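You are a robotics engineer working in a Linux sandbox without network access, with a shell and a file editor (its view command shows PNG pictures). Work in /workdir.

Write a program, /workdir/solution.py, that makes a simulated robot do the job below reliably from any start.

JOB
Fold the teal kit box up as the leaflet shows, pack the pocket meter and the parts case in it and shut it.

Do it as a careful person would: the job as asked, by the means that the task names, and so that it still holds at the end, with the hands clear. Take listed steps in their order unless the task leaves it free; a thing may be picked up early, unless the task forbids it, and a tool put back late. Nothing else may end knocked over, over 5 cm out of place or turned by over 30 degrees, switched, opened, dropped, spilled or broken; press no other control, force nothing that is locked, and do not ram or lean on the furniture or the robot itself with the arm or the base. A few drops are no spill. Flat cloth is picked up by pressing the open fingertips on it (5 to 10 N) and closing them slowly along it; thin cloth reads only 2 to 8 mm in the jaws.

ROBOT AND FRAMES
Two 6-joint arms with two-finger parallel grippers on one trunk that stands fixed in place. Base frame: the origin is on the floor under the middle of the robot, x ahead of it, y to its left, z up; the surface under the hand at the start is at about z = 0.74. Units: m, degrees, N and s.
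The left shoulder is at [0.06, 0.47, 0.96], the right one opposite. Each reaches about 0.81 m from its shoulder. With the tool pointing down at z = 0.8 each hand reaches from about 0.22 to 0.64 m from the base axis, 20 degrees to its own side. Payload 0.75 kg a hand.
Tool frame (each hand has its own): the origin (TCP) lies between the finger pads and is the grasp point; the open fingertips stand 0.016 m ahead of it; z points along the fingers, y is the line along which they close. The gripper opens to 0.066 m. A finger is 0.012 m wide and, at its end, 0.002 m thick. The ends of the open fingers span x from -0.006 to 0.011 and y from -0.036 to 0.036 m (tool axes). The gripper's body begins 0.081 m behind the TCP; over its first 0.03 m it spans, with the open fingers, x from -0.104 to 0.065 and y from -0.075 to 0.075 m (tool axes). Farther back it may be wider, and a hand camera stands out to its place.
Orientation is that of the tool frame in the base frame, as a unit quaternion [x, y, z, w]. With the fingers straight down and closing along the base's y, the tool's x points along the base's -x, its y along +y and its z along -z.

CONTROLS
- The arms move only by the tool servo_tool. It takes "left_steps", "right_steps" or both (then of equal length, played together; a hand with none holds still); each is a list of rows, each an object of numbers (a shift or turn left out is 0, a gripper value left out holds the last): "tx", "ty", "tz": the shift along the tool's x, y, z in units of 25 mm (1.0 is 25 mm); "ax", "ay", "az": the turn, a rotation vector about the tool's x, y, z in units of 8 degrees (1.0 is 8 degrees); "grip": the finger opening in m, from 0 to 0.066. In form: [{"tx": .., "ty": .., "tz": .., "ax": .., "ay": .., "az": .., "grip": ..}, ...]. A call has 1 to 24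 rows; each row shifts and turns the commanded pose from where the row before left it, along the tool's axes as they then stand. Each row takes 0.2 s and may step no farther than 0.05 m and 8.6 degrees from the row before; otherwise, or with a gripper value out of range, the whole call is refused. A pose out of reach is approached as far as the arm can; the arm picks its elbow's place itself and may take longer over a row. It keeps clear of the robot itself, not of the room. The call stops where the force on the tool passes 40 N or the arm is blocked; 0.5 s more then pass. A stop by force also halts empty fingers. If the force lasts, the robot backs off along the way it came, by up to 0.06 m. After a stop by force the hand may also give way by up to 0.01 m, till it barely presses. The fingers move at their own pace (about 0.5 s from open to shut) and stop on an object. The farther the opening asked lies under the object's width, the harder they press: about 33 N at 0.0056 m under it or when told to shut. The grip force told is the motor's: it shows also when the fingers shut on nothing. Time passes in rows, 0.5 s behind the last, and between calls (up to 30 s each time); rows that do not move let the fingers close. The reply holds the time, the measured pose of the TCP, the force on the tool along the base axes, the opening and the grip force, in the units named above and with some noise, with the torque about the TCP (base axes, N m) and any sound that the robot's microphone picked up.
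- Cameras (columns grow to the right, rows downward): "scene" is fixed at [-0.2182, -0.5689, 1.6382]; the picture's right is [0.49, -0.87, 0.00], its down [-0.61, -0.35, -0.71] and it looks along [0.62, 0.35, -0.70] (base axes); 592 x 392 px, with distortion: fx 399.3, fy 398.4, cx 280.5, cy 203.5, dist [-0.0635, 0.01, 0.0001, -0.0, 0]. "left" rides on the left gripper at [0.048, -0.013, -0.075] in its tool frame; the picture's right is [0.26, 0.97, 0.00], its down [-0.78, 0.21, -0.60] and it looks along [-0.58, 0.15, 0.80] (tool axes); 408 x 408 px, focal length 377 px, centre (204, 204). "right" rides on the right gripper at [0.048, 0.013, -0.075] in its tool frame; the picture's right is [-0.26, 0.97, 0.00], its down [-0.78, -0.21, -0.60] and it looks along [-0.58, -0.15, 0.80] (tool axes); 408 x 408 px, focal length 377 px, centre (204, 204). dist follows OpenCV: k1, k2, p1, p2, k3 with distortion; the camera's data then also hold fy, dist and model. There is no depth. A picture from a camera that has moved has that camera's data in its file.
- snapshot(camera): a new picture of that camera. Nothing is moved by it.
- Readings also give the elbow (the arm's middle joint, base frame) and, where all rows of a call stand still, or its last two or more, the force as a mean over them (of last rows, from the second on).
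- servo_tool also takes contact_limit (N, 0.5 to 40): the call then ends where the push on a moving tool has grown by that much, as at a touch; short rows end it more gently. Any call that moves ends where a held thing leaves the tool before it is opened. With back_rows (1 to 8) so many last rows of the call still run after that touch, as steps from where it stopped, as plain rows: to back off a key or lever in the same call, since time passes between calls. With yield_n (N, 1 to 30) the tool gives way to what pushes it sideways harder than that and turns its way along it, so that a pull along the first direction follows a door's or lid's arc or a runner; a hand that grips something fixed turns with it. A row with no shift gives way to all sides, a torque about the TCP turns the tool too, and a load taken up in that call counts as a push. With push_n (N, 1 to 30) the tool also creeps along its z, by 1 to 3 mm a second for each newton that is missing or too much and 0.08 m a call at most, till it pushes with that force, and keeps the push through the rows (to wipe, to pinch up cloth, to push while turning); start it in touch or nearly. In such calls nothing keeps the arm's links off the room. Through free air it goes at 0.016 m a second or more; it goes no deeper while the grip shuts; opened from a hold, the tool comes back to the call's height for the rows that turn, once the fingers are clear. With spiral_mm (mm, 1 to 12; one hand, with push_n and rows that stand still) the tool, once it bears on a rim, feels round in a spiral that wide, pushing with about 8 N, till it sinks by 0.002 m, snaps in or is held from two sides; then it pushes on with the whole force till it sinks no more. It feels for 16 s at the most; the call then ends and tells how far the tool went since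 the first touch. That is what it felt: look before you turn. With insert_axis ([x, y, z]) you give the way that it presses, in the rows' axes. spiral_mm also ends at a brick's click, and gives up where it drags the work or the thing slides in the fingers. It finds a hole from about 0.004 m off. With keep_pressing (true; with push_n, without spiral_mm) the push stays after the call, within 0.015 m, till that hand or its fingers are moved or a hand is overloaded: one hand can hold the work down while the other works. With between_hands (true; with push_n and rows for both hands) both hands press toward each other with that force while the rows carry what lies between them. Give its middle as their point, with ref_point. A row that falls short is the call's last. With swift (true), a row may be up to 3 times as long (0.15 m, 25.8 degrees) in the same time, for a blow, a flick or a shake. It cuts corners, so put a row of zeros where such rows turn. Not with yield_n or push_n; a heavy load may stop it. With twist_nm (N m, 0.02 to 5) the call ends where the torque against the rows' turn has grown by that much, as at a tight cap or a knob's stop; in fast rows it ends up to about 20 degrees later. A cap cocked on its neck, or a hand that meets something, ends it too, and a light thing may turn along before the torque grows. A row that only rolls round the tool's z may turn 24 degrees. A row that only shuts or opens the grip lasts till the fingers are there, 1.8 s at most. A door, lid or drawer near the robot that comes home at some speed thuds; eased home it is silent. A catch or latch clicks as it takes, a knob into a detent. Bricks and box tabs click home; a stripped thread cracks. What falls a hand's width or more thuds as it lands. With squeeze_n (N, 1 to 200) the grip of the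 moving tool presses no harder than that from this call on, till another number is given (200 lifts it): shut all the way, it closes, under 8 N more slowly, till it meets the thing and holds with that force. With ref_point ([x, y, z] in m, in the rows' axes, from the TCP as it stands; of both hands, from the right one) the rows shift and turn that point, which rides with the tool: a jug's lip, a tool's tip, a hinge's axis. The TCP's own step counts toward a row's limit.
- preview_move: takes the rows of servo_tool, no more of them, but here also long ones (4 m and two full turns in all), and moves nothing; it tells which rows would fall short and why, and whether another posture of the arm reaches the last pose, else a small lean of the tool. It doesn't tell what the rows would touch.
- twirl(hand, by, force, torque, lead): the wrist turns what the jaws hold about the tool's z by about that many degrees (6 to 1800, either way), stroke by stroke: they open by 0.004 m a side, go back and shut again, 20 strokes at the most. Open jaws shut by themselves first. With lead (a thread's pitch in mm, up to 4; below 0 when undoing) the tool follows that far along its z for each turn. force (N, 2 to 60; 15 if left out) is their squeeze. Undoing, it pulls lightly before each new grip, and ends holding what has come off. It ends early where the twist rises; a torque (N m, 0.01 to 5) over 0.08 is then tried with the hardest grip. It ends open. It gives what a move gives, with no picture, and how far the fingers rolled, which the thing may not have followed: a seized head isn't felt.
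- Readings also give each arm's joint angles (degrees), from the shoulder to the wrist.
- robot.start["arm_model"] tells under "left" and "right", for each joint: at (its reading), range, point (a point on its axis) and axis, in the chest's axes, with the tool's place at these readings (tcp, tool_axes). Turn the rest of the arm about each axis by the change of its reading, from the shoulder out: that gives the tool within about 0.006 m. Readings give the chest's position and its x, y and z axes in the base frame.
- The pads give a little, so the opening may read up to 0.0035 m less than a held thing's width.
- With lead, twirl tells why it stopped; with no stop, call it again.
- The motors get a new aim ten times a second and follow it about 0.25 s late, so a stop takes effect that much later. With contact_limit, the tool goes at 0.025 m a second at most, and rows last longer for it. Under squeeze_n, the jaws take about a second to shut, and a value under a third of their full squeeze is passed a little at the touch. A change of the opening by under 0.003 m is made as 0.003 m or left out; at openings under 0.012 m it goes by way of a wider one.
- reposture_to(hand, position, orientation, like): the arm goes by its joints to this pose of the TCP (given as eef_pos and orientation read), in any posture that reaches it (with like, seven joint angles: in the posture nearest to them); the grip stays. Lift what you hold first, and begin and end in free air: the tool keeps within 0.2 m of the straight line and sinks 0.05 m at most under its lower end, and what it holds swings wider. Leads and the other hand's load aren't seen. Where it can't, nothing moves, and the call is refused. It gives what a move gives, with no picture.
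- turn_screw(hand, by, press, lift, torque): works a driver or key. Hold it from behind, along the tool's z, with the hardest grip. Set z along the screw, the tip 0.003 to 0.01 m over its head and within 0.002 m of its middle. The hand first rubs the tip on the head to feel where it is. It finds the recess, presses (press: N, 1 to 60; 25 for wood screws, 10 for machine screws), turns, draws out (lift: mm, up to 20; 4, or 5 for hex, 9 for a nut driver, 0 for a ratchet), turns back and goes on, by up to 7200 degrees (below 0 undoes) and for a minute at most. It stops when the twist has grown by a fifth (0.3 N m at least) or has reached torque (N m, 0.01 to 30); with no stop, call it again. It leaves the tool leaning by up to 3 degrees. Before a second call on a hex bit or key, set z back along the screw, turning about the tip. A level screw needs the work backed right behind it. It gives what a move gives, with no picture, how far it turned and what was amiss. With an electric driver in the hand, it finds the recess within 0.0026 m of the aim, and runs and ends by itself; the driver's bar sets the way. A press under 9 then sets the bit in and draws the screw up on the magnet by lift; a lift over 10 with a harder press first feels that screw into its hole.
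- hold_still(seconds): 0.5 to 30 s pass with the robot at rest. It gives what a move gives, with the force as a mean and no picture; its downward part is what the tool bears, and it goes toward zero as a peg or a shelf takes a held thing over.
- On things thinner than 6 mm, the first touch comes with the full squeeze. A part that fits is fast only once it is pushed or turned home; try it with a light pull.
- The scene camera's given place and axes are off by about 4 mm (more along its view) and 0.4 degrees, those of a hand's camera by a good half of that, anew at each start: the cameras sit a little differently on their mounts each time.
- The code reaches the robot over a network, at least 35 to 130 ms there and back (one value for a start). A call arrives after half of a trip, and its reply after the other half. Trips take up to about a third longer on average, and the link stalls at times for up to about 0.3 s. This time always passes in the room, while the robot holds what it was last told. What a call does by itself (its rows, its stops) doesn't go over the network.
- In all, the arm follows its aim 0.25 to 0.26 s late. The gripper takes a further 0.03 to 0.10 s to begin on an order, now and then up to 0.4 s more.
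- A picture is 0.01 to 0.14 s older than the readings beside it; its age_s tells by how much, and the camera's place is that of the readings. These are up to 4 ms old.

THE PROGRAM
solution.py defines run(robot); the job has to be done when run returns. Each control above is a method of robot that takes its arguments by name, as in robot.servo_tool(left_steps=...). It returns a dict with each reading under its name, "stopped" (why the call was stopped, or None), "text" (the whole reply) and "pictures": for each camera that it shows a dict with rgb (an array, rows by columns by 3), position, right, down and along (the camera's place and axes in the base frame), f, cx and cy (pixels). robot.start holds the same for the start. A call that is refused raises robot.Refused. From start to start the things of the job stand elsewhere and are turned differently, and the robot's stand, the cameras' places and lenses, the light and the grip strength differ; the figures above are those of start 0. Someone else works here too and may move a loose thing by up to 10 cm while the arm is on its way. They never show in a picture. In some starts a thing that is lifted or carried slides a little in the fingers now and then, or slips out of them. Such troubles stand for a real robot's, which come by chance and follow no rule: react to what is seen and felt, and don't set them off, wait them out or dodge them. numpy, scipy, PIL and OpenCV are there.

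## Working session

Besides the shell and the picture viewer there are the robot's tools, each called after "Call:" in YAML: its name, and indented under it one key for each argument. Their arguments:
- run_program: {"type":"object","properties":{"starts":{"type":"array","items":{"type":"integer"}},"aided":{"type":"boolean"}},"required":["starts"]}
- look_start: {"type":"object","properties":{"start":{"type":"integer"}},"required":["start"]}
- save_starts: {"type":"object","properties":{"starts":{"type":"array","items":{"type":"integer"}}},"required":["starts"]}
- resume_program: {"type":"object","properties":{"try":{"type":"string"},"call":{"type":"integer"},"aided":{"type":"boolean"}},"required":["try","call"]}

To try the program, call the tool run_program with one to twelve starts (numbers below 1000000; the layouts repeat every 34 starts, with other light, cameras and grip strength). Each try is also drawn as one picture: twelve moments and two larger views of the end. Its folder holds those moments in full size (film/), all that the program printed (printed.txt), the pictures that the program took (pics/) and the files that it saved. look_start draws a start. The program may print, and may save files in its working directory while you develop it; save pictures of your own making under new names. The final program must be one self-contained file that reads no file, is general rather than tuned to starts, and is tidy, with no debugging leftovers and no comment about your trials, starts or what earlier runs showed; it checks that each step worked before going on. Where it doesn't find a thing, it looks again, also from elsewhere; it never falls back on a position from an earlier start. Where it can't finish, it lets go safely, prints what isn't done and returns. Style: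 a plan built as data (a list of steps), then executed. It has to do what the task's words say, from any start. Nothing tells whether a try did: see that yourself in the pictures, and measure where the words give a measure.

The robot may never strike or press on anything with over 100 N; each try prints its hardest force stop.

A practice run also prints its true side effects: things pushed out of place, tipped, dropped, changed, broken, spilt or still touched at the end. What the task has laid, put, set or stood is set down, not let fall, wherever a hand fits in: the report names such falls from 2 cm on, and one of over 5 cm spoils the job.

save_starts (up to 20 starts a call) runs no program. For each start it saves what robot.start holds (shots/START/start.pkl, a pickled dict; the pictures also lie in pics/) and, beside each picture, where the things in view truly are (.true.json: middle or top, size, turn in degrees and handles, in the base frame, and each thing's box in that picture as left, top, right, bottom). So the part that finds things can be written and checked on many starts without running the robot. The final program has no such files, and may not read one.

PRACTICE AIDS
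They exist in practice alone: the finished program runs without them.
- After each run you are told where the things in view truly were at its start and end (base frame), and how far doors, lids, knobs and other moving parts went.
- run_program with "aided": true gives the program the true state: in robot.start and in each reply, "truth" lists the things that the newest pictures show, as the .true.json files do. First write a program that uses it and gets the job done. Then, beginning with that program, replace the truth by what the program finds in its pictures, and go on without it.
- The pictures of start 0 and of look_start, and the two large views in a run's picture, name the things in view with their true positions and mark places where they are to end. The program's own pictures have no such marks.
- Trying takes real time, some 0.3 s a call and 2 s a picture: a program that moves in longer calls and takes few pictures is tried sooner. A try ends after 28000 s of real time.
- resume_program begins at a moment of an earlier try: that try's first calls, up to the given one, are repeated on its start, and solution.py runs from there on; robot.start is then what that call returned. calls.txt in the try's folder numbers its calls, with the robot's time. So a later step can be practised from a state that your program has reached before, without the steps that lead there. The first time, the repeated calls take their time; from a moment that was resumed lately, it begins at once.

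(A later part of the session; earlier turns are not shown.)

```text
truly, parts that move: teal kit box inner wall turns from 90 (shut) to 0 (open) degrees: 0 at the start, -0.1 to 108.4 on the way, 91 at the end; teal kit box wall top turns from 90 (shut) to 0 (open) degrees: 0 at the start, -0.4 to 97.7 on the way, 88.2 at the end; teal kit box front wall turns from 90 (shut) to 0 (open) degrees: 0 at the start, -0.7 to 90.6 on the way, 89.4 at the end; teal kit box right front ear turns from 90 (shut) to 0 (open) degrees: 0 at the start, -28.2 to 152.3 on the way, 89.6 at the end; teal kit box left front ear turns from 90 (shut) to 0 (open) degrees: -0 at the start, -24.3 to 151.3 on the way, 89.6 at the end; teal kit box right back ear turns from 90 (shut) to 0 (open) degrees: 0 at the start, -28.1 to 151 on the way, 89.8 at the end; teal kit box back wall turns from 90 (shut) to 0 (open) degrees: -0 at the start, -2.3 to 90.5 on the way, 90.3 at the end; teal kit box right lid wing turns from 90 (shut) to 0 (open) degrees: -0 at the start, -0 to 147.3 on the way, 87.9 at the end

start 71: the program ran to its end; ended at 1200 s after 453 calls; force stops 0; side effects: none; picture: runs/075_start71/film.png
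truly, at the start (base frame, m): teal kit box middle [0.354, 0.155, 0.741], turned -168.0 degrees; pocket meter middle [0.407, 0.42, 0.748], turned 84.0 degrees; teal kit box inside top [0.354, 0.153, 0.743], turned -168.0 degrees; parts case middle [0.317, -0.251, 0.748], turned 83.0 degrees; teal kit box lid middle [0.398, -0.058, 0.741], turned to 0.0 degrees (shut 90.0, open 0.0); teal kit box right lid wing middle [0.3, -0.082, 0.741], turned to 0.0 degrees (shut 90.0, open 0.0); teal kit box back wall middle [0.376, 0.046, 0.741], turned to -0.0 degrees (shut 90.0, open 0.0); teal kit box right back ear middle [0.268, 0.024, 0.741], turned to 0.0 degrees (shut 90.0, open 0.0); teal kit box lid flap middle [0.418, -0.158, 0.741], turned to 0.0 degrees (shut 90.0, open 0.0); teal kit box left lid wing middle [0.497, -0.041, 0.741], turned to 0.0 degrees (shut 90.0, open 0.0); teal kit box left back ear middle [0.485, 0.069, 0.741], turned to 0.0 degrees (shut 90.0, open 0.0); teal kit box right side middle [0.245, 0.132, 0.741], turned to 0.0 degrees (shut 90.0, open 0.0); teal kit box inner wall middle [0.32, 0.318, 0.741], turned to 0.0 degrees (shut 90.0, open 0.0); orange pulley middle [0.301, 0.575, 0.762], turned 180.0 degrees; teal kit box left front ear middle [0.44, 0.287, 0.741], turned to -0.0 degrees (shut 90.0, open 0.0); box leaflet middle [0.658, 0.028, 0.873], turned -101.0 degrees
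truly, at the end (base frame, m): teal kit box middle [0.377, 0.018, 0.741], turned -179.0 degrees; pocket meter middle [0.518, 0.41, 0.748], turned 180.0 degrees; teal kit box inside top [0.377, 0.017, 0.743], turned -179.0 degrees; parts case middle [0.5, -0.359, 0.748], turned -180.0 degrees; teal kit box lid flap middle [0.38, -0.271, 0.814], turned to 80.5 degrees (shut 90.0, open 0.0); teal kit box right lid wing middle [0.297, -0.194, 0.791], turned to 87.7 degrees (shut 90.0, open 0.0); teal kit box lid middle [0.379, -0.195, 0.772], turned to 6.5 degrees (shut 90.0, open 0.0); teal kit box left lid wing middle [0.462, -0.192, 0.791], turned to 88.2 degrees (shut 90.0, open 0.0); teal kit box wall top middle [0.376, 0.102, 0.791], turned to 85.4 degrees (shut 90.0, open 0.0); teal kit box front wall middle [0.376, 0.105, 0.766], turned to 89.4 degrees (shut 90.0, open 0.0); teal kit box inner wall middle [0.376, 0.098, 0.767], turned to 93.7 degrees (shut 90.0, open 0.0); orange pulley middle [0.301, 0.575, 0.762], turned 180.0 degrees; pulley rest middle [0.3, 0.575, 0.745], turned -90.0 degrees; teal kit box back wall middle [0.378, -0.093, 0.745], turned to 9.3 degrees (shut 90.0, open 0.0); teal kit box right back ear middle [0.318, -0.066, 0.766], turned to 90.0 degrees (shut 90.0, open 0.0); teal kit box left back ear middle [0.437, -0.064, 0.766], turned to 89.5 degrees (shut 90.0, open 0.0)
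truly, parts that move: teal kit box lid turns from 90 (shut) to 0 (open) degrees: 0 at the start, -0.2 to 25.6 on the way, 6.5 at the end; teal kit box right lid wing turns from 90 (shut) to 0 (open) degrees: 0 at the start, 0 to 146.9 on the way, 87.7 at the end; teal kit box back wall turns from 90 (shut) to 0 (open) degrees: -0 at the start, -1.4 to 71.5 on the way, 9.3 at the end; teal kit box right back ear turns from 90 (shut) to 0 (open) degrees: 0 at the start, -23.5 to 151.5 on the way, 90 at the end; teal kit box lid flap turns from 90 (shut) to 0 (open) degrees: 0 at the start, -19 to 135.7 on the way, 80.5 at the end; teal kit box left lid wing turns from 90 (shut) to 0 (open) degrees: 0 at the start, -0.6 to 147.7 on the way, 88.2 at the end; teal kit box left back ear turns from 90 (shut) to 0 (open) degrees: 0 at the start, -27.9 to 150.9 on the way, 89.5 at the end; teal kit box right side turns from 90 (shut) to 0 (open) degrees: 0 at the start, 0 to 144.5 on the way, 89 at the end

start 72: the program ran to its end; ended at 1199 s after 438 calls; force stops 0; side effects: none; picture: runs/075_start72/film.png
truly, at the start (base frame, m): teal kit box middle [0.385, 0.005, 0.742], turned 153.0 degrees; pocket meter middle [0.395, 0.318, 0.748], turned 79.0 degrees; teal kit box inside top [0.384, 0.003, 0.743], turned 153.0 degrees; parts case middle [0.532, -0.318, 0.748], turned 147.0 degrees; teal kit box right front ear middle [0.337, 0.155, 0.742], turned to 0.0 degrees (shut 90.0, open 0.0); teal kit box right side middle [0.286, 0.055, 0.742], turned to -0.0 degrees (shut 90.0, open 0.0); teal kit box front wall middle [0.435, 0.104, 0.742], turned to 0.0 degrees (shut 90.0, open 0.0); teal kit box wall top middle [0.448, 0.128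, 0.742], turned to 0.0 degrees (shut 90.0, open 0.0); teal kit box inner wall middle [0.461, 0.153, 0.742], turned to 0.0 degrees (shut 90.0, open 0.0); teal kit box right back ear middle [0.235, -0.043, 0.742], turned to -0.0 degrees (shut 90.0, open 0.0); teal kit box back wall middle [0.334, -0.094, 0.742], turned to -0.1 degrees (shut 90.0, open 0.0); teal kit box lid middle [0.285, -0.189, 0.741], turned to 0.1 degrees (shut 90.0, open 0.0); teal kit box right lid wing middle [0.194, -0.146, 0.741], turned to 0.0 degrees (shut 90.0, open 0.0); teal kit box left front ear middle [0.535, 0.054, 0.742], turned to 0.0 degrees (shut 90.0, open 0.0); teal kit box left side middle [0.484, -0.046, 0.742], turned to -0.0 degrees (shut 90.0, open 0.0); teal kit box left lid wing middle [0.374, -0.238, 0.741], turned to 0.0 degrees (shut 90.0, open 0.0)
truly, at the end (base frame, m): teal kit box middle [0.371, 0.024, 0.741], turned -179.0 degrees; pocket meter middle [0.541, 0.36, 0.748], turned 91.0 degrees; parts case middle [0.532, -0.318, 0.748], turned 147.0 degrees; teal kit box lid flap middle [0.373, -0.263, 0.817], turned to 81.1 degrees (shut 90.0, open 0.0); teal kit box right lid wing middle [0.29, -0.187, 0.792], turned to 88.5 degrees (shut 90.0, open 0.0); teal kit box lid middle [0.373, -0.189, 0.773], turned to 9.4 degrees (shut 90.0, open 0.0); teal kit box left lid wing middle [0.456, -0.185, 0.792], turned to 85.9 degrees (shut 90.0, open 0.0); orange pulley middle [0.401, 0.475, 0.762], turned 180.0 degrees; pulley rest middle [0.4, 0.475, 0.745], turned -90.0 degrees; teal kit box wall top middle [0.37, 0.108, 0.791], turned to 88.9 degrees (shut 90.0, open 0.0); teal kit box front wall middle [0.37, 0.111, 0.766], turned to 89.4 degrees (shut 90.0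, open 0.0); teal kit box back wall middle [0.372, -0.087, 0.745], turned to 8.1 degrees (shut 90.0, open 0.0); teal kit box left back ear middle [0.431, -0.059, 0.766], turned to 88.0 degrees (shut 90.0, open 0.0); motor parts holder middle [0.475, 0.595, 0.75], turned -90.0 degrees; teal kit box left side middle [0.458, 0.025, 0.766], turned to 89.1 degrees (shut 90.0, open 0.0)
truly, parts that move: teal kit box right front ear turns from 90 (shut) to 0 (open) degrees: 0 at the start, -29.2 to 152.6 on the way, 89.6 at the end; teal kit box right side turns from 90 (shut) to 0 (open) degrees: -0 at the start, -0 to 147 on the way, 89.4 at the end; teal kit box front wall turns from 90 (shut) to 0 (open) degrees: 0 at the start, -1.2 to 90.6 on the way, 89.4 at the end; teal kit box wall top turns from 90 (shut) to 0 (open) degrees: 0 at the start, -0.5 to 98.1 on the way, 88.9 at the end; teal kit box inner wall turns from 90 (shut) to 0 (open) degrees: 0 at the start, -0.2 to 109.2 on the way, 90.2 at the end; teal kit box right back ear turns from 90 (shut) to 0 (open) degrees: -0 at the start, -29.1 to 151.1 on the way, 89.7 at the end; teal kit box back wall turns from 90 (shut) to 0 (open) degrees: -0.1 at the start, -2 to 70.4 on the way, 8.1 at the end; teal kit box lid turns from 90 (shut) to 0 (open) degrees: 0.1 at the start, -0.3 to 27.3 on the way, 9.4 at the end

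start 73: the program ran to its end; ended at 1241 s after 482 calls; force stops 0; side effects: none; picture: runs/075_start73/film.png
truly, at the start (base frame, m): teal kit box middle [0.342, -0.006, 0.741], turned 163.0 degrees; pocket meter middle [0.462, 0.326, 0.748], turned 92.0 degrees; teal kit box inside top [0.342, -0.008, 0.743], turned 163.0 degrees; parts case middle [0.431, -0.354, 0.748], turned 90.0 degrees; teal kit box back wall middle [0.309, -0.112, 0.741], turned to -0.0 degrees (shut 90.0, open 0.0); teal kit box left back ear middle [0.415, -0.145, 0.741], turned to 0.0 degrees (shut 90.0, open 0.0); teal kit box lid middle [0.277, -0.213, 0.741], turned to 0.0 degrees (shut 90.0, open 0.0); teal kit box left lid wing middle [0.373, -0.247, 0.741], turned to 0.0 degrees (shut 90.0, open 0.0); teal kit box right back ear middle [0.203, -0.078, 0.741], turned to 0.0 degrees (shut 90.0, open 0.0); teal kit box right lid wing middle [0.18, -0.186, 0.741], turned to 0.0 degrees (shut 90.0, open 0.0); teal kit box left side middle [0.448, -0.039, 0.741], turned to 0.0 degrees (shut 90.0, open 0.0); teal kit box right side middle [0.236, 0.027, 0.741], turned to 0.0 degrees (shut 90.0, open 0.0); teal kit box lid flap middle [0.247, -0.31, 0.741], turned to 0.0 degrees (shut 90.0, open 0.0); teal kit box right front ear middle [0.27, 0.135, 0.741], turned to -0.0 degrees (shut 90.0, open 0.0); teal kit box wall top middle [0.384, 0.127, 0.741], turned to -0.0 degrees (shut 90.0, open 0.0); teal kit box inner wall middle [0.392, 0.153, 0.741], turned to -0.0 degrees (shut 90.0, open 0.0)
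truly, at the end (base frame, m): teal kit box middle [0.368, 0.023, 0.741], turned -180.0 degrees; pocket meter middle [0.525, 0.367, 0.748], turned -1.0 degrees; parts case middle [0.498, -0.364, 0.748], turned 180.0 degrees; teal kit box lid flap middle [0.369, -0.27, 0.803], turned to 81.2 degrees (shut 90.0, open 0.0); teal kit box lid middle [0.369, -0.192, 0.766], turned to 2.2 degrees (shut 90.0, open 0.0); teal kit box left lid wing middle [0.452, -0.191, 0.785], turned to 85.0 degrees (shut 90.0, open 0.0); teal kit box wall top middle [0.368, 0.107, 0.791], turned to 90.0 degrees (shut 90.0, open 0.0); teal kit box front wall middle [0.368, 0.11, 0.766], turned to 89.4 degrees (shut 90.0, open 0.0); teal kit box back wall middle [0.368, -0.088, 0.746], turned to 9.6 degrees (shut 90.0, open 0.0); teal kit box left back ear middle [0.428, -0.061, 0.766], turned to 88.8 degrees (shut 90.0, open 0.0); teal kit box left side middle [0.455, 0.023, 0.766], turned to 89.3 degrees (shut 90.0, open 0.0); box leaflet middle [0.696, -0.112, 0.873], turned -105.0 degrees
truly, parts that move: teal kit box back wall turns from 90 (shut) to 0 (open) degrees: -0 at the start, -0.6 to 76.9 on the way, 9.6 at the end; teal kit box left back ear turns from 90 (shut) to 0 (open) degrees: 0 at the start, -12.9 to 149.7 on the way, 88.8 at the end; teal kit box lid turns from 90 (shut) to 0 (open) degrees: 0 at the start, -3.6 to 20.9 on the way, 2.2 at the end; teal kit box left lid wing turns from 90 (shut) to 0 (open) degrees: 0 at the start, -0.2 to 142.7 on the way, 85 at the end; teal kit box right back ear turns from 90 (shut) to 0 (open) degrees: 0 at the start, -26 to 150.9 on the way, 89.7 at the end; teal kit box right lid wing turns from 90 (shut) to 0 (open) degrees: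 0 at the start, 0 to 144.5 on the way, 86.2 at the end; teal kit box left side turns from 90 (shut) to 0 (open) degrees: 0 at the start, 0 to 146.2 on the way, 89.3 at the end; teal kit box right side turns from 90 (shut) to 0 (open) degrees: 0 at the start, 0 to 145.5 on the way, 89.2 at the end

start 77: the program ran to its end; ended at 1212 s after 464 calls; force stops 0; side effects: none; picture: runs/075_start77/film.png
truly, at the start (base frame, m): teal kit box middle [0.324, 0.048, 0.741], turned 153.0 degrees; pocket meter middle [0.481, 0.352, 0.748], turned 127.0 degrees; teal kit box inside top [0.323, 0.047, 0.743], turned 153.0 degrees; parts case middle [0.442, -0.279, 0.748], turned 36.0 degrees; teal kit box left back ear middle [0.372, -0.101, 0.741], turned to 0.0 degrees (shut 90.0, open 0.0); teal kit box back wall middle [0.273, -0.051, 0.741], turned to -0.0 degrees (shut 90.0, open 0.0); teal kit box left side middle [0.423, -0.003, 0.741], turned to -0.0 degrees (shut 90.0, open 0.0); teal kit box left lid wing middle [0.312, -0.194, 0.741], turned to 0.0 degrees (shut 90.0, open 0.0); teal kit box lid middle [0.224, -0.145, 0.741], turned to 0.0 degrees (shut 90.0, open 0.0); teal kit box inner wall middle [0.401, 0.196, 0.741], turned to -0.0 degrees (shut 90.0, open 0.0); teal kit box wall top middle [0.388, 0.172, 0.741], turned to -0.0 degrees (shut 90.0, open 0.0); teal kit box front wall middle [0.375, 0.147, 0.741], turned to -0.0 degrees (shut 90.0, open 0.0); teal kit box left front ear middle [0.474, 0.097, 0.741], turned to -0.0 degrees (shut 90.0, open 0.0); teal kit box lid flap middle [0.178, -0.235, 0.741], turned to 0.0 degrees (shut 90.0, open 0.0); box leaflet middle [0.669, -0.015, 0.873], turned -86.0 degrees
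truly, at the end (base frame, m): teal kit box middle [0.366, 0.02, 0.741], turned 179.0 degrees; pocket meter middle [0.523, 0.4, 0.748], turned -1.0 degrees; teal kit box inside top [0.366, 0.018, 0.743], turned 179.0 degrees; parts case middle [0.494, -0.367, 0.748], turned 179.0 degrees; teal kit box lid flap middle [0.361, -0.268, 0.817], turned to 80.7 degrees (shut 90.0, open 0.0); teal kit box right lid wing middle [0.28, -0.189, 0.792], turned to 88.6 degrees (shut 90.0, open 0.0); teal kit box lid middle [0.362, -0.193, 0.773], turned to 10.2 degrees (shut 90.0, open 0.0); teal kit box left lid wing middle [0.445, -0.192, 0.792], turned to 88.2 degrees (shut 90.0, open 0.0); teal kit box wall top middle [0.367, 0.103, 0.791], turned to 89.8 degrees (shut 90.0, open 0.0); teal kit box front wall middle [0.367, 0.106, 0.766], turned to 89.4 degrees (shut 90.0, open 0.0); teal kit box inner wall middle [0.367, 0.099, 0.766], turned to 89.4 degrees (shut 90.0, open 0.0); teal kit box back wall middle [0.364, -0.091, 0.745], turned to 7.6 degrees (shut 90.0, open 0.0); teal kit box right back ear middle [0.305, -0.063, 0.766], turned to 89.7 degrees (shut 90.0, open 0.0); teal kit box left back ear middle [0.424, -0.065, 0.766], turned to 88.3 degrees (shut 90.0, open 0.0); teal kit box right side middle [0.279, 0.021, 0.766], turned to 89.2 degrees (shut 90.0, open 0.0); teal kit box left side middle [0.453, 0.018, 0.766], turned to 89.3 degrees (shut 90.0, open 0.0)
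truly, parts that move: teal kit box left back ear turns from 90 (shut) to 0 (open) degrees: 0 at the start, -27.9 to 148.9 on the way, 88.3 at the end; teal kit box back wall turns from 90 (shut) to 0 (open) degrees: -0 at the start, -1.1 to 69.9 on the way, 7.6 at the end; teal kit box left side turns from 90 (shut) to 0 (open) degrees: -0 at the start, -0 to 146.4 on the way, 89.3 at the end; teal kit box left lid wing turns from 90 (shut) to 0 (open) degrees: 0 at the start, 0 to 147.8 on the way, 88.2 at the end; teal kit box lid turns from 90 (shut) to 0 (open) degrees: 0 at the start, -0.3 to 26.5 on the way, 10.2 at the end; teal kit box inner wall turns from 90 (shut) to 0 (open) degrees: -0 at the start, -0.1 to 109.5 on the way, 89.4 at the end; teal kit box wall top turns from 90 (shut) to 0 (open) degrees: -0 at the start, -0.3 to 98.2 on the way, 89.8 at the end; teal kit box front wall turns from 90 (shut) to 0 (open) degrees: -0 at the start, -2.8 to 90.6 on the way, 89.4 at the end

start 81: the program ran to its end; ended at 1284 s after 460 calls; force stops 0; side effects: none; picture: runs/075_start81/film.png
truly, at the start (base frame, m): teal kit box middle [0.476, 0.069, 0.741], turned 176.0 degrees; pocket meter middle [0.58, 0.393, 0.748], turned -68.0 degrees; teal kit box inside top [0.476, 0.067, 0.743], turned 176.0 degrees; parts case middle [0.472, -0.355, 0.748], turned -158.0 degrees; teal kit box right front ear middle [0.374, 0.189, 0.741], turned to -0.0 degrees (shut 90.0, open 0.0); teal kit box inner wall middle [0.489, 0.235, 0.741], turned to 0.0 degrees (shut 90.0, open 0.0); teal kit box wall top middle [0.487, 0.207, 0.741], turned to -0.0 degrees (shut 90.0, open 0.0); teal kit box front wall middle [0.485, 0.18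, 0.741], turned to -0.0 degrees (shut 90.0, open 0.0); teal kit box right side middle [0.365, 0.077, 0.741], turned to 0.0 degrees (shut 90.0, open 0.0); teal kit box right back ear middle [0.357, -0.033, 0.741], turned to 0.0 degrees (shut 90.0, open 0.0); teal kit box right lid wing middle [0.358, -0.143, 0.741], turned to 0.0 degrees (shut 90.0, open 0.0); teal kit box left front ear middle [0.595, 0.172, 0.741], turned to -0.0 degrees (shut 90.0, open 0.0); orange pulley middle [0.401, 0.525, 0.762], turned 180.0 degrees; pulley rest middle [0.4, 0.525, 0.745], turned -90.0 degrees; teal kit box back wall middle [0.467, -0.042, 0.741], turned to -0.0 degrees (shut 90.0, open 0.0); teal kit box lid middle [0.459, -0.148, 0.741], turned to 0.0 degrees (shut 90.0, open 0.0)
truly, at the end (base frame, m): teal kit box middle [0.368, 0.025, 0.741], turned 179.0 degrees; pocket meter middle [0.369, 0.055, 0.751], turned -91.0 degrees; teal kit box inside top [0.368, 0.023, 0.743], turned 179.0 degrees; parts case middle [0.365, -0.014, 0.751], turned -92.0 degrees; orange pulley middle [0.401, 0.525, 0.762], turned 180.0 degrees; teal kit box wall top middle [0.37, 0.109, 0.791], turned to 88.1 degrees (shut 90.0, open 0.0); pulley rest middle [0.4, 0.525, 0.745], turned -90.0 degrees; teal kit box front wall middle [0.37, 0.112, 0.766], turned to 89.4 degrees (shut 90.0, open 0.0); teal kit box inner wall middle [0.37, 0.105, 0.767], turned to 91.1 degrees (shut 90.0, open 0.0); teal kit box back wall middle [0.366, -0.061, 0.766], turned to 90.4 degrees (shut 90.0, open 0.0); teal kit box right back ear middle [0.307, -0.057, 0.766], turned to 90.2 degrees (shut 90.0, open 0.0); teal kit box left back ear middle [0.425, -0.059, 0.766], turned to 89.8 degrees (shut 90.0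, open 0.0); blue thumb nut middle [0.35, 0.61, 0.747], turned -90.0 degrees; white bearing cap middle [0.439, 0.617, 0.762], turned -90.0 degrees; teal kit box lid middle [0.368, 0.021, 0.787], turned to 92.0 degrees (shut 90.0, open 0.0); teal kit box right side middle [0.281, 0.027, 0.766], turned to 89.5 degrees (shut 90.0, open 0.0)
truly, parts that move: teal kit box right front ear turns from 90 (shut) to 0 (open) degrees: -0 at the start, -27.9 to 153 on the way, 89.6 at the end; teal kit box inner wall turns from 90 (shut) to 0 (open) degrees: 0 at the start, 0 to 109.3 on the way, 91.1 at the end; teal kit box wall top turns from 90 (shut) to 0 (open) degrees: -0 at the start, -0.3 to 97 on the way, 88.1 at the end; teal kit box front wall turns from 90 (shut) to 0 (open) degrees: -0 at the start, -1.3 to 90.6 on the way, 89.4 at the end; teal kit box right side turns from 90 (shut) to 0 (open) degrees: 0 at the start, 0 to 146.6 on the way, 89.5 at the end; teal kit box right back ear turns from 90 (shut) to 0 (open) degrees: 0 at the start, -27.9 to 151.5 on the way, 90.2 at the end; teal kit box right lid wing turns from 90 (shut) to 0 (open) degrees: 0 at the start, 0 to 146.7 on the way, 87.9 at the end; teal kit box left front ear turns from 90 (shut) to 0 (open) degrees: -0 at the start, -28.5 to 149.6 on the way, 89.6 at the end

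start 82: the program ran to its end; ended at 1190 s after 453 calls; force stops 0; side effects: none; picture: runs/075_start82/film.png
truly, at the start (base frame, m): teal kit box middle [0.425, -0.041, 0.741], turned 156.0 degrees; pocket meter middle [0.352, 0.311, 0.748], turned -23.0 degrees; teal kit box inside top [0.424, -0.043, 0.743], turned 156.0 degrees; parts case middle [0.332, -0.399, 0.75], turned -150.0 degrees; teal kit box left lid wing middle [0.427, -0.284, 0.742], turned to 0.0 degrees (shut 90.0, open 0.0); teal kit box lid middle [0.336, -0.24, 0.742], turned to 0.0 degrees (shut 90.0, open 0.0); teal kit box lid flap middle [0.295, -0.332, 0.741], turned to -0.0 degrees (shut 90.0, open 0.0); teal kit box left back ear middle [0.481, -0.188, 0.741], turned to 0.0 degrees (shut 90.0, open 0.0); teal kit box back wall middle [0.379, -0.143, 0.741], turned to 0.0 degrees (shut 90.0, open 0.0); teal kit box right lid wing middle [0.242, -0.201, 0.742], turned to 0.0 degrees (shut 90.0, open 0.0); teal kit box right side middle [0.323, 0.004, 0.741], turned to -0.0 degrees (shut 90.0, open 0.0); teal kit box right back ear middle [0.278, -0.097, 0.741], turned to 0.0 degrees (shut 90.0, open 0.0); teal kit box right front ear middle [0.369, 0.107, 0.741], turned to -0.0 degrees (shut 90.0, open 0.0); teal kit box left side middle [0.526, -0.087, 0.741], turned to 0.0 degrees (shut 90.0, open 0.0); teal kit box front wall middle [0.47, 0.06, 0.741], turned to -0.0 degrees (shut 90.0, open 0.0); teal kit box wall top middle [0.482, 0.086, 0.741], turned to 0.0 degrees (shut 90.0, open 0.0)
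truly, at the end (base frame, m): teal kit box middle [0.363, 0.018, 0.741], turned 179.0 degrees; pocket meter middle [0.535, 0.371, 0.748], turned -89.0 degrees; teal kit box inside top [0.363, 0.017, 0.743], turned 179.0 degrees; parts case middle [0.503, -0.367, 0.748], turned 1.0 degrees; teal kit box lid flap middle [0.359, -0.271, 0.814], turned to 80.6 degrees (shut 90.0, open 0.0); teal kit box right lid wing middle [0.278, -0.192, 0.791], turned to 87.8 degrees (shut 90.0, open 0.0); teal kit box lid middle [0.36, -0.195, 0.772], turned to 6.1 degrees (shut 90.0, open 0.0); orange pulley middle [0.351, 0.475, 0.762], turned 180.0 degrees; teal kit box left lid wing middle [0.444, -0.194, 0.791], turned to 86.2 degrees (shut 90.0, open 0.0); pulley rest middle [0.35, 0.475, 0.745], turned -90.0 degrees; teal kit box inner wall middle [0.364, 0.098, 0.766], turned to 89.1 degrees (shut 90.0, open 0.0); teal kit box back wall middle [0.362, -0.093, 0.746], turned to 9.6 degrees (shut 90.0, open 0.0); white bearing post middle [0.461, 0.567, 0.773], turned -90.0 degrees; teal kit box right back ear middle [0.303, -0.064, 0.766], turned to 91.2 degrees (shut 90.0, open 0.0); motor parts holder middle [0.425, 0.595, 0.75], turned -90.0 degrees; blue pole shoe middle [0.457, 0.623, 0.804], turned -90.0 degrees
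truly, parts that move: teal kit box left lid wing turns from 90 (shut) to 0 (open) degrees: 0 at the start, 0 to 144.5 on the way, 86.2 at the end; teal kit box lid turns from 90 (shut) to 0 (open) degrees: 0 at the start, -0.2 to 18.7 on the way, 6.1 at the end; teal kit box lid flap turns from 90 (shut) to 0 (open) degrees: -0 at the start, -18.3 to 135.8 on the way, 80.6 at the end; teal kit box left back ear turns from 90 (shut) to 0 (open) degrees: 0 at the start, -27.9 to 149.9 on the way, 88.9 at the end; teal kit box back wall turns from 90 (shut) to 0 (open) degrees: 0 at the start, -3.3 to 77.8 on the way, 9.6 at the end; teal kit box right lid wing turns from 90 (shut) to 0 (open) degrees: 0 at the start, 0 to 147.1 on the way, 87.8 at the end; teal kit box right side turns from 90 (shut) to 0 (open) degrees: -0 at the start, -0 to 146.5 on the way, 89.6 at the end; teal kit box right back ear turns from 90 (shut) to 0 (open) degrees: 0 at the start, -27.9 to 153.4 on the way, 91.2 at the end

start 83: the program ran to its end; ended at 1231 s after 453 calls; force stops 0; side effects: none; picture: runs/075_start83/film.png
truly, at the start (base frame, m): teal kit box middle [0.398, 0.018, 0.741], turned 156.0 degrees; pocket meter middle [0.366, 0.356, 0.748], turned 156.0 degrees; teal kit box inside top [0.398, 0.017, 0.743], turned 156.0 degrees; parts case middle [0.478, -0.325, 0.748], turned -111.0 degrees; teal kit box right front ear middle [0.343, 0.166, 0.741], turned to -0.0 degrees (shut 90.0, open 0.0); teal kit box back wall middle [0.353, -0.083, 0.741], turned to -0.0 degrees (shut 90.0, open 0.0); teal kit box lid middle [0.309, -0.18, 0.741], turned to -0.0 degrees (shut 90.0, open 0.0); teal kit box inner wall middle [0.467, 0.17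, 0.741], turned to -0.0 degrees (shut 90.0, open 0.0); teal kit box wall top middle [0.455, 0.145, 0.741], turned to -0.0 degrees (shut 90.0, open 0.0); teal kit box front wall middle [0.444, 0.12, 0.741], turned to -0.0 degrees (shut 90.0, open 0.0); teal kit box right back ear middle [0.252, -0.037, 0.741], turned to 0.0 degrees (shut 90.0, open 0.0); teal kit box left back ear middle [0.454, -0.128, 0.741], turned to 0.0 degrees (shut 90.0, open 0.0); teal kit box right lid wing middle [0.216, -0.141, 0.741], turned to 0.0 degrees (shut 90.0, open 0.0); teal kit box left lid wing middle [0.4, -0.224, 0.741], turned to 0.0 degrees (shut 90.0, open 0.0); teal kit box right side middle [0.297, 0.064, 0.741], turned to 0.0 degrees (shut 90.0, open 0.0); teal kit box lid flap middle [0.268, -0.272, 0.741], turned to 0.0 degrees (shut 90.0, open 0.0)
truly, at the end (base frame, m): teal kit box middle [0.371, 0.022, 0.741], turned 179.0 degrees; pocket meter middle [0.527, 0.376, 0.748], turned 1.0 degrees; parts case middle [0.504, -0.356, 0.748], turned 1.0 degrees; teal kit box lid flap middle [0.367, -0.27, 0.806], turned to 81.4 degrees (shut 90.0, open 0.0); teal kit box right lid wing middle [0.285, -0.19, 0.787], turned to 87.3 degrees (shut 90.0, open 0.0); teal kit box lid middle [0.368, -0.193, 0.768], turned to 3.7 degrees (shut 90.0, open 0.0); teal kit box left lid wing middle [0.452, -0.193, 0.787], turned to 84.8 degrees (shut 90.0, open 0.0); orange pulley middle [0.401, 0.525, 0.762], turned 180.0 degrees; teal kit box wall top middle [0.372, 0.105, 0.791], turned to 88.7 degrees (shut 90.0, open 0.0); pulley rest middle [0.4, 0.525, 0.745], turned -90.0 degrees; teal kit box inner wall middle [0.372, 0.102, 0.767], turned to 90.5 degrees (shut 90.0, open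 0.0); teal kit box back wall middle [0.369, -0.089, 0.746], turned to 9.4 degrees (shut 90.0, open 0.0); teal kit box right back ear middle [0.31, -0.06, 0.766], turned to 90.3 degrees (shut 90.0, open 0.0); teal kit box left back ear middle [0.429, -0.063, 0.766], turned to 88.2 degrees (shut 90.0, open 0.0); blue thumb nut middle [0.35, 0.61, 0.747], turned -90.0 degrees; white bearing cap middle [0.439, 0.617, 0.762], turned -90.0 degrees
truly, parts that move: teal kit box right front ear turns from 90 (shut) to 0 (open) degrees: -0 at the start, -23.5 to 152.4 on the way, 89.6 at the end; teal kit box back wall turns from 90 (shut) to 0 (open) degrees: -0 at the start, -2.8 to 72.6 on the way, 9.4 at the end; teal kit box lid turns from 90 (shut) to 0 (open) degrees: -0 at the start, -2.9 to 24.3 on the way, 3.7 at the end; teal kit box inner wall turns from 90 (shut) to 0 (open) degrees: -0 at the start, -0 to 109.9 on the way, 90.5 at the end; teal kit box wall top turns from 90 (shut) to 0 (open) degrees: -0 at the start, -0.2 to 97.6 on the way, 88.7 at the end; teal kit box front wall turns from 90 (shut) to 0 (open) degrees: -0 at the start, -3.8 to 90.6 on the way, 89.4 at the end; teal kit box right back ear turns from 90 (shut) to 0 (open) degrees: 0 at the start, -23.5 to 151.9 on the way, 90.3 at the end; teal kit box left back ear turns from 90 (shut) to 0 (open) degrees: 0 at the start, -27.9 to 148.8 on the way, 88.2 at the end

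start 86: the program ran to its end; ended at 1184 s after 432 calls; force stops 0; side effects: none; picture: runs/075_start86/film.png
truly, at the start (base frame, m): teal kit box middle [0.413, 0.149, 0.741], turned 156.0 degrees; pocket meter middle [0.513, 0.402, 0.748], turned 39.0 degrees; teal kit box inside top [0.412, 0.147, 0.743], turned 156.0 degrees; parts case middle [0.524, -0.239, 0.748], turned -85.0 degrees; teal kit box right side middle [0.312, 0.194, 0.741], turned to 0.0 degrees (shut 90.0, open 0.0); teal kit box right front ear middle [0.358, 0.297, 0.741], turned to -0.0 degrees (shut 90.0, open 0.0); teal kit box front wall middle [0.459, 0.25, 0.741], turned to -0.0 degrees (shut 90.0, open 0.0); teal kit box wall top middle [0.47, 0.276, 0.741], turned to -0.0 degrees (shut 90.0, open 0.0); teal kit box inner wall middle [0.481, 0.301, 0.741], turned to -0.0 degrees (shut 90.0, open 0.0); teal kit box right back ear middle [0.266, 0.093, 0.741], turned to 0.0 degrees (shut 90.0, open 0.0); teal kit box lid middle [0.324, -0.05, 0.741], turned to 0.0 degrees (shut 90.0, open 0.0); teal kit box right lid wing middle [0.23, -0.011, 0.741], turned to 0.0 degrees (shut 90.0, open 0.0); teal kit box lid flap middle [0.282, -0.142, 0.741], turned to 0.0 degrees (shut 90.0, open 0.0); teal kit box back wall middle [0.367, 0.047, 0.741], turned to -0.0 degrees (shut 90.0, open 0.0); teal kit box left lid wing middle [0.415, -0.094, 0.741], turned to 0.0 degrees (shut 90.0, open 0.0); teal kit box left side middle [0.514, 0.103, 0.741], turned to 0.0 degrees (shut 90.0, open 0.0)
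truly, at the end (base frame, m): teal kit box middle [0.374, 0.018, 0.741], turned -179.0 degrees; pocket meter middle [0.515, 0.402, 0.748], turned 40.0 degrees; parts case middle [0.498, -0.36, 0.748], turned -180.0 degrees; teal kit box lid flap middle [0.378, -0.273, 0.811], turned to 81.0 degrees (shut 90.0, open 0.0); teal kit box right lid wing middle [0.294, -0.195, 0.79], turned to 87.2 degrees (shut 90.0, open 0.0); teal kit box lid middle [0.377, -0.196, 0.771], turned to 4.0 degrees (shut 90.0, open 0.0); teal kit box left lid wing middle [0.459, -0.193, 0.79], turned to 88.0 degrees (shut 90.0, open 0.0); teal kit box wall top middle [0.372, 0.102, 0.791], turned to 88.4 degrees (shut 90.0, open 0.0); teal kit box inner wall middle [0.373, 0.098, 0.767], turned to 90.8 degrees (shut 90.0, open 0.0); teal kit box back wall middle [0.375, -0.093, 0.746], turned to 10.5 degrees (shut 90.0, open 0.0); orange pulley middle [0.401, 0.575, 0.762], turned 180.0 degrees; pulley rest middle [0.4, 0.575, 0.745], turned -90.0 degrees; teal kit box left back ear middle [0.434, -0.065, 0.766], turned to 88.7 degrees (shut 90.0, open 0.0); teal kit box left side middle [0.461, 0.019, 0.766], turned to 89.1 degrees (shut 90.0, open 0.0); blue thumb nut middle [0.35, 0.66, 0.747], turned -90.0 degrees; white bearing cap middle [0.439, 0.667, 0.762], turned -90.0 degrees
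truly, parts that move: teal kit box right side turns from 90 (shut) to 0 (open) degrees: 0 at the start, 0 to 145.7 on the way, 89.1 at the end; teal kit box right front ear turns from 90 (shut) to 0 (open) degrees: -0 at the start, -26.6 to 152.3 on the way, 89.6 at the end; teal kit box front wall turns from 90 (shut) to 0 (open) degrees: -0 at the start, -1.5 to 90.6 on the way, 89.4 at the end; teal kit box wall top turns from 90 (shut) to 0 (open) degrees: -0 at the start, -0.3 to 98.1 on the way, 88.4 at the end; teal kit box inner wall turns from 90 (shut) to 0 (open) degrees: -0 at the start, -1.5 to 110 on the way, 90.8 at the end; teal kit box right back ear turns from 90 (shut) to 0 (open) degrees: 0 at the start, -26.6 to 151.8 on the way, 90.2 at the end; teal kit box lid turns from 90 (shut) to 0 (open) degrees: 0 at the start, -2.2 to 19.5 on the way, 4 at the end; teal kit box right lid wing turns from 90 (shut) to 0 (open) degrees: 0 at the start, 0 to 146 on the way, 87.2 at the end

start 87: the program ran to its end; ended at 1211 s after 431 calls; force stops 0; side effects: none; picture: runs/075_start87/film.png
truly, at the start (base frame, m): teal kit box middle [0.424, 0.063, 0.741], turned -161.0 degrees; pocket meter middle [0.434, 0.439, 0.748], turned 137.0 degrees; teal kit box inside top [0.425, 0.062, 0.743], turned -161.0 degrees; parts case middle [0.476, -0.319, 0.748], turned -73.0 degrees; teal kit box right lid wing middle [0.399, -0.178, 0.741], turned to 0.0 degrees (shut 90.0, open 0.0); teal kit box right back ear middle [0.355, -0.077, 0.741], turned to 0.0 degrees (shut 90.0, open 0.0); teal kit box lid middle [0.494, -0.142, 0.741], turned to 0.0 degrees (shut 90.0, open 0.0); teal kit box back wall middle [0.46, -0.042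, 0.741], turned to -0.0 degrees (shut 90.0, open 0.0); teal kit box inner wall middle [0.371, 0.221, 0.741], turned to 0.0 degrees (shut 90.0, open 0.0); teal kit box wall top middle [0.379, 0.195, 0.741], turned to -0.0 degrees (shut 90.0, open 0.0); teal kit box front wall middle [0.388, 0.169, 0.741], turned to -0.0 degrees (shut 90.0, open 0.0); teal kit box lid flap middle [0.526, -0.238, 0.741], turned to 0.0 degrees (shut 90.0, open 0.0); teal kit box right front ear middle [0.283, 0.134, 0.741], turned to -0.0 degrees (shut 90.0, open 0.0); teal kit box right side middle [0.319, 0.028, 0.741], turned to 0.0 degrees (shut 90.0, open 0.0); teal kit box left front ear middle [0.493, 0.206, 0.741], turned to -0.0 degrees (shut 90.0, open 0.0); teal kit box left lid wing middle [0.591, -0.113, 0.741], turned to 0.0 degrees (shut 90.0, open 0.0)
truly, at the end (base frame, m): teal kit box middle [0.375, 0.018, 0.741], turned -178.0 degrees; pocket meter middle [0.372, 0.048, 0.751], turned -88.0 degrees; teal kit box inside top [0.375, 0.016, 0.743], turned -178.0 degrees; parts case middle [0.379, -0.022, 0.751], turned -88.0 degrees; teal kit box wall top middle [0.372, 0.101, 0.791], turned to 90.2 degrees (shut 90.0, open 0.0); teal kit box front wall middle [0.372, 0.105, 0.766], turned to 89.4 degrees (shut 90.0, open 0.0); teal kit box right back ear middle [0.319, -0.068, 0.766], turned to 90.0 degrees (shut 90.0, open 0.0); teal kit box back wall middle [0.378, -0.069, 0.766], turned to 90.3 degrees (shut 90.0, open 0.0); orange pulley middle [0.451, 0.575, 0.762], turned 180.0 degrees; teal kit box left back ear middle [0.437, -0.063, 0.766], turned to 89.8 degrees (shut 90.0, open 0.0); pulley rest middle [0.45, 0.575, 0.745], turned -90.0 degrees; teal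 kit box lid middle [0.375, 0.013, 0.787], turned to 92.0 degrees (shut 90.0, open 0.0); teal kit box right side middle [0.288, 0.015, 0.766], turned to 89.6 degrees (shut 90.0, open 0.0); teal kit box left side middle [0.462, 0.021, 0.766], turned to 89.5 degrees (shut 90.0, open 0.0); white bearing post middle [0.561, 0.667, 0.773], turned -90.0 degrees
truly, parts that move: teal kit box right lid wing turns from 90 (shut) to 0 (open) degrees: 0 at the start, 0 to 145.8 on the way, 87.9 at the end; teal kit box right back ear turns from 90 (shut) to 0 (open) degrees: 0 at the start, -28.3 to 153.1 on the way, 90 at the end; teal kit box lid turns from 90 (shut) to 0 (open) degrees: 0 at the start, -0.6 to 92 on the way, 92 at the end; teal kit box back wall turns from 90 (shut) to 0 (open) degrees: -0 at the start, -1.5 to 90.5 on the way, 90.3 at the end; teal kit box inner wall turns from 90 (shut) to 0 (open) degrees: 0 at the start, -0.1 to 109.4 on the way, 89 at the end; teal kit box wall top turns from 90 (shut) to 0 (open) degrees: -0 at the start, -0.4 to 98 on the way, 90.2 at the end; teal kit box front wall turns from 90 (shut) to 0 (open) degrees: -0 at the start, -1.5 to 90.6 on the way, 89.4 at the end; teal kit box lid flap turns from 90 (shut) to 0 (open) degrees: 0 at the start, -17.9 to 135.7 on the way, 88.3 at the end
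```

```bash
cd /workdir; ./s 075 | cut -c1-170
```

```text
== 075_start50
  acts 11:2 26:6
  [19] >> #253 stopped in row 24 (left hand): the held thing left the tool; the commanded pose is now the measured one
  [19] >> #258 heard: click, click
  [26] !! pack the pocket meter: the pocket meter has shifted in the fingers
  [26] !! pack the pocket meter: the pocket meter has shifted in the fingers
  [26] !! pack the pocket meter: the pocket meter is no longer where it was seen
  [26] !! pack the pocket meter: the pocket meter has shifted in the fingers
  [26] !! pack the pocket meter: the pocket meter has shifted in the fingers
  [26] !! pack the pocket meter: the pocket meter has shifted in the fingers
  [26] !! Not done: pack the pocket meter; pack the parts case; shut the lid
  [26] end #422 1142s real 1675s cpu 82s
== 075_start68
  acts 11:2 18:2 26:3
  [19] >> #267 heard: click, click
  [26] !! pack the pocket meter: the pocket meter has shifted in the fingers
  [26] !! pack the pocket meter: the pocket meter is no longer where it was seen
  [28] !! The box is folded, packed and shut.
  [28] end #429 1190s real 1712s cpu 85s
== 075_start69
  acts 
  [19] >> #264 stopped in row 15 (left hand): the held thing left the tool; the commanded pose is now the measured one
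  [19] >> #269 heard: click, click
  [28] !! The box is folded, packed and shut.
  [28] end #407 1150s real 1678s cpu 81s
== 075_start71
  acts 4:2 26:6
  [4] >> #55 stopped in row 3 (right hand): the held thing left the tool; the commanded pose is now the measured one
  [4] !! put the parts case out of the way: the parts case is not in the fingers
  [14] poor track #200 0.79
  [20] >> #295 heard: click, click
  [26] !! pack the pocket meter: the pocket meter has shifted in the fingers
  [26] !! pack the pocket meter: the pocket meter has shifted in the fingers
  [26] !! pack the pocket meter: the pocket meter has shifted in the fingers
  [26] !! pack the pocket meter: the pocket meter has shifted in the fingers
  [26] !! pack the pocket meter: the pocket meter has shifted in the fingers
  [26] !! pack the pocket meter: the pocket meter has shifted in the fingers
  [26] !! Not done: pack the pocket meter; pack the parts case; shut the lid
  [26] end #453 1200s real 1720s cpu 93s
== 075_start72
  acts 11:2 21:2 26:6
  [19] >> #261 heard: click, click
  [26] !! pack the pocket meter: the pocket meter has shifted in the fingers
  [26] !! pack the pocket meter: the pocket meter has shifted in the fingers
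  [26] !! pack the pocket meter: the pocket meter has shifted in the fingers
  [26] !! pack the pocket meter: the pocket meter has shifted in the fingers
  [26] !! pack the pocket meter: the pocket meter has shifted in the fingers
  [26] !! pack the pocket meter: the pocket meter has shifted in the fingers
  [26] !! Not done: pack the pocket meter; pack the parts case; shut the lid
  [26] end #438 1199s real 1777s cpu 85s
== 075_start73
  acts 8:3 11:3 21:2 26:6
  [19] >> #305 heard: click, click
  [26] !! pack the pocket meter: the pocket meter has shifted in the fingers
  [26] !! pack the pocket meter: the pocket meter has shifted in the fingers
  [26] !! pack the pocket meter: the pocket meter has shifted in the fingers
  [26] !! pack the pocket meter: the pocket meter has shifted in the fingers
  [26] !! pack the pocket meter: the pocket meter has shifted in the fingers
  [26] !! pack the pocket meter: the pocket meter has shifted in the fingers
  [26] !! Not done: pack the pocket meter; pack the parts case; shut the lid
  [26] end #482 1241s real 1838s cpu 92s
== 075_start77
  acts 11:2 21:2 26:6
  [4] !! put the parts case out of the way: the parts case is no longer where it was seen
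  [19] >> #287 heard: click, click
  [26] !! pack the pocket meter: the pocket meter has shifted in the fingers
  [26] !! pack the pocket meter: the pocket meter has shifted in the fingers
  [26] !! pack the pocket meter: the pocket meter has shifted in the fingers
  [26] !! pack the pocket meter: the pocket meter has shifted in the fingers
  [26] !! pack the pocket meter: the pocket meter has shifted in the fingers
  [26] !! pack the pocket meter: the pocket meter has shifted in the fingers
  [26] !! Not done: pack the pocket meter; pack the parts case; shut the lid
  [26] end #464 1212s real 1769s cpu 86s
== 075_start81
  acts 8:6 11:3 18:2
  [14] poor track #222 0.78
  [14] poor track #223 0.78
  [19] >> #307 stopped in row 3 (left hand): the held thing left the tool; the commanded pose is now the measured one
  [19] >> #322 heard: click, click
  [28] !! The box is folded, packed and shut.
  [28] end #460 1284s real 1942s cpu 106s
== 075_start82
  acts 18:2 21:2 26:6
  [19] >> #269 stopped in row 24 (left hand): the held thing left the tool; the commanded pose is now the measured one
  [19] >> #274 heard: click, click
  [26] !! pack the pocket meter: the pocket meter has shifted in the fingers
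  [26] !! pack the pocket meter: the pocket meter has shifted in the fingers
  [26] !! pack the pocket meter: the pocket meter has shifted in the fingers
  [26] !! pack the pocket meter: the pocket meter has shifted in the fingers
  [26] !! pack the pocket meter: the pocket meter has shifted in the fingers
  [26] !! pack the pocket meter: the pocket meter has shifted in the fingers
  [26] !! Not done: pack the pocket meter; pack the parts case; shut the lid
  [26] end #453 1190s real 1751s cpu 84s
== 075_start83
  acts 26:6
  [19] >> #271 stopped in row 17 (left hand): the held thing left the tool; the commanded pose is now the measured one
  [19] >> #282 heard: click, click
  [26] !! pack the pocket meter: the pocket meter has shifted in the fingers
  [26] !! pack the pocket meter: the pocket meter has shifted in the fingers
  [26] !! pack the pocket meter: the pocket meter has shifted in the fingers
  [26] !! pack the pocket meter: the pocket meter has shifted in the fingers
  [26] !! pack the pocket meter: the pocket meter has shifted in the fingers
  [26] !! pack the pocket meter: the pocket meter has shifted in the fingers
  [26] !! Not done: pack the pocket meter; pack the parts case; shut the lid
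  [26] end #453 1231s real 1743s cpu 85s
== 075_start86
  acts 18:2 26:6
  [19] >> #258 stopped in row 24 (left hand): the held thing left the tool; the commanded pose is now the measured one
  [19] >> #263 heard: click, click
  [26] !! pack the pocket meter: the pocket meter has shifted in the fingers
  [26] !! pack the pocket meter: the pocket meter has shifted in the fingers
  [26] !! pack the pocket meter: the pocket meter has shifted in the fingers
  [26] >> #392 stopped in row 4 (left hand): the held thing left the tool; the commanded pose is now the measured one
  [26] !! pack the pocket meter: the pocket meter is not in the fingers
  [26] !! pack the pocket meter: the pocket meter has shifted in the fingers
  [26] !! pack the pocket meter: the pocket meter has shifted in the fingers
  [26] !! Not done: pack the pocket meter; pack the parts case; shut the lid
  [26] end #432 1184s real 1732s cpu 87s
== 075_start87
  acts 6:2 8:2
  [6] >> #98 stopped in row 1 (left hand): the held thing left the tool; the commanded pose is now the measured one
  [6] !! put the pocket meter out of the way: the pocket meter is not in the fingers
  [19] >> #287 stopped in row 24 (left hand): the held thing left the tool; the commanded pose is now the measured one
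  [19] >> #293 heard: click, click
  [28] !! The box is folded, packed and shut.
  [28] end #431 1211s real 1738s cpu 89s
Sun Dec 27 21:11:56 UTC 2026
```

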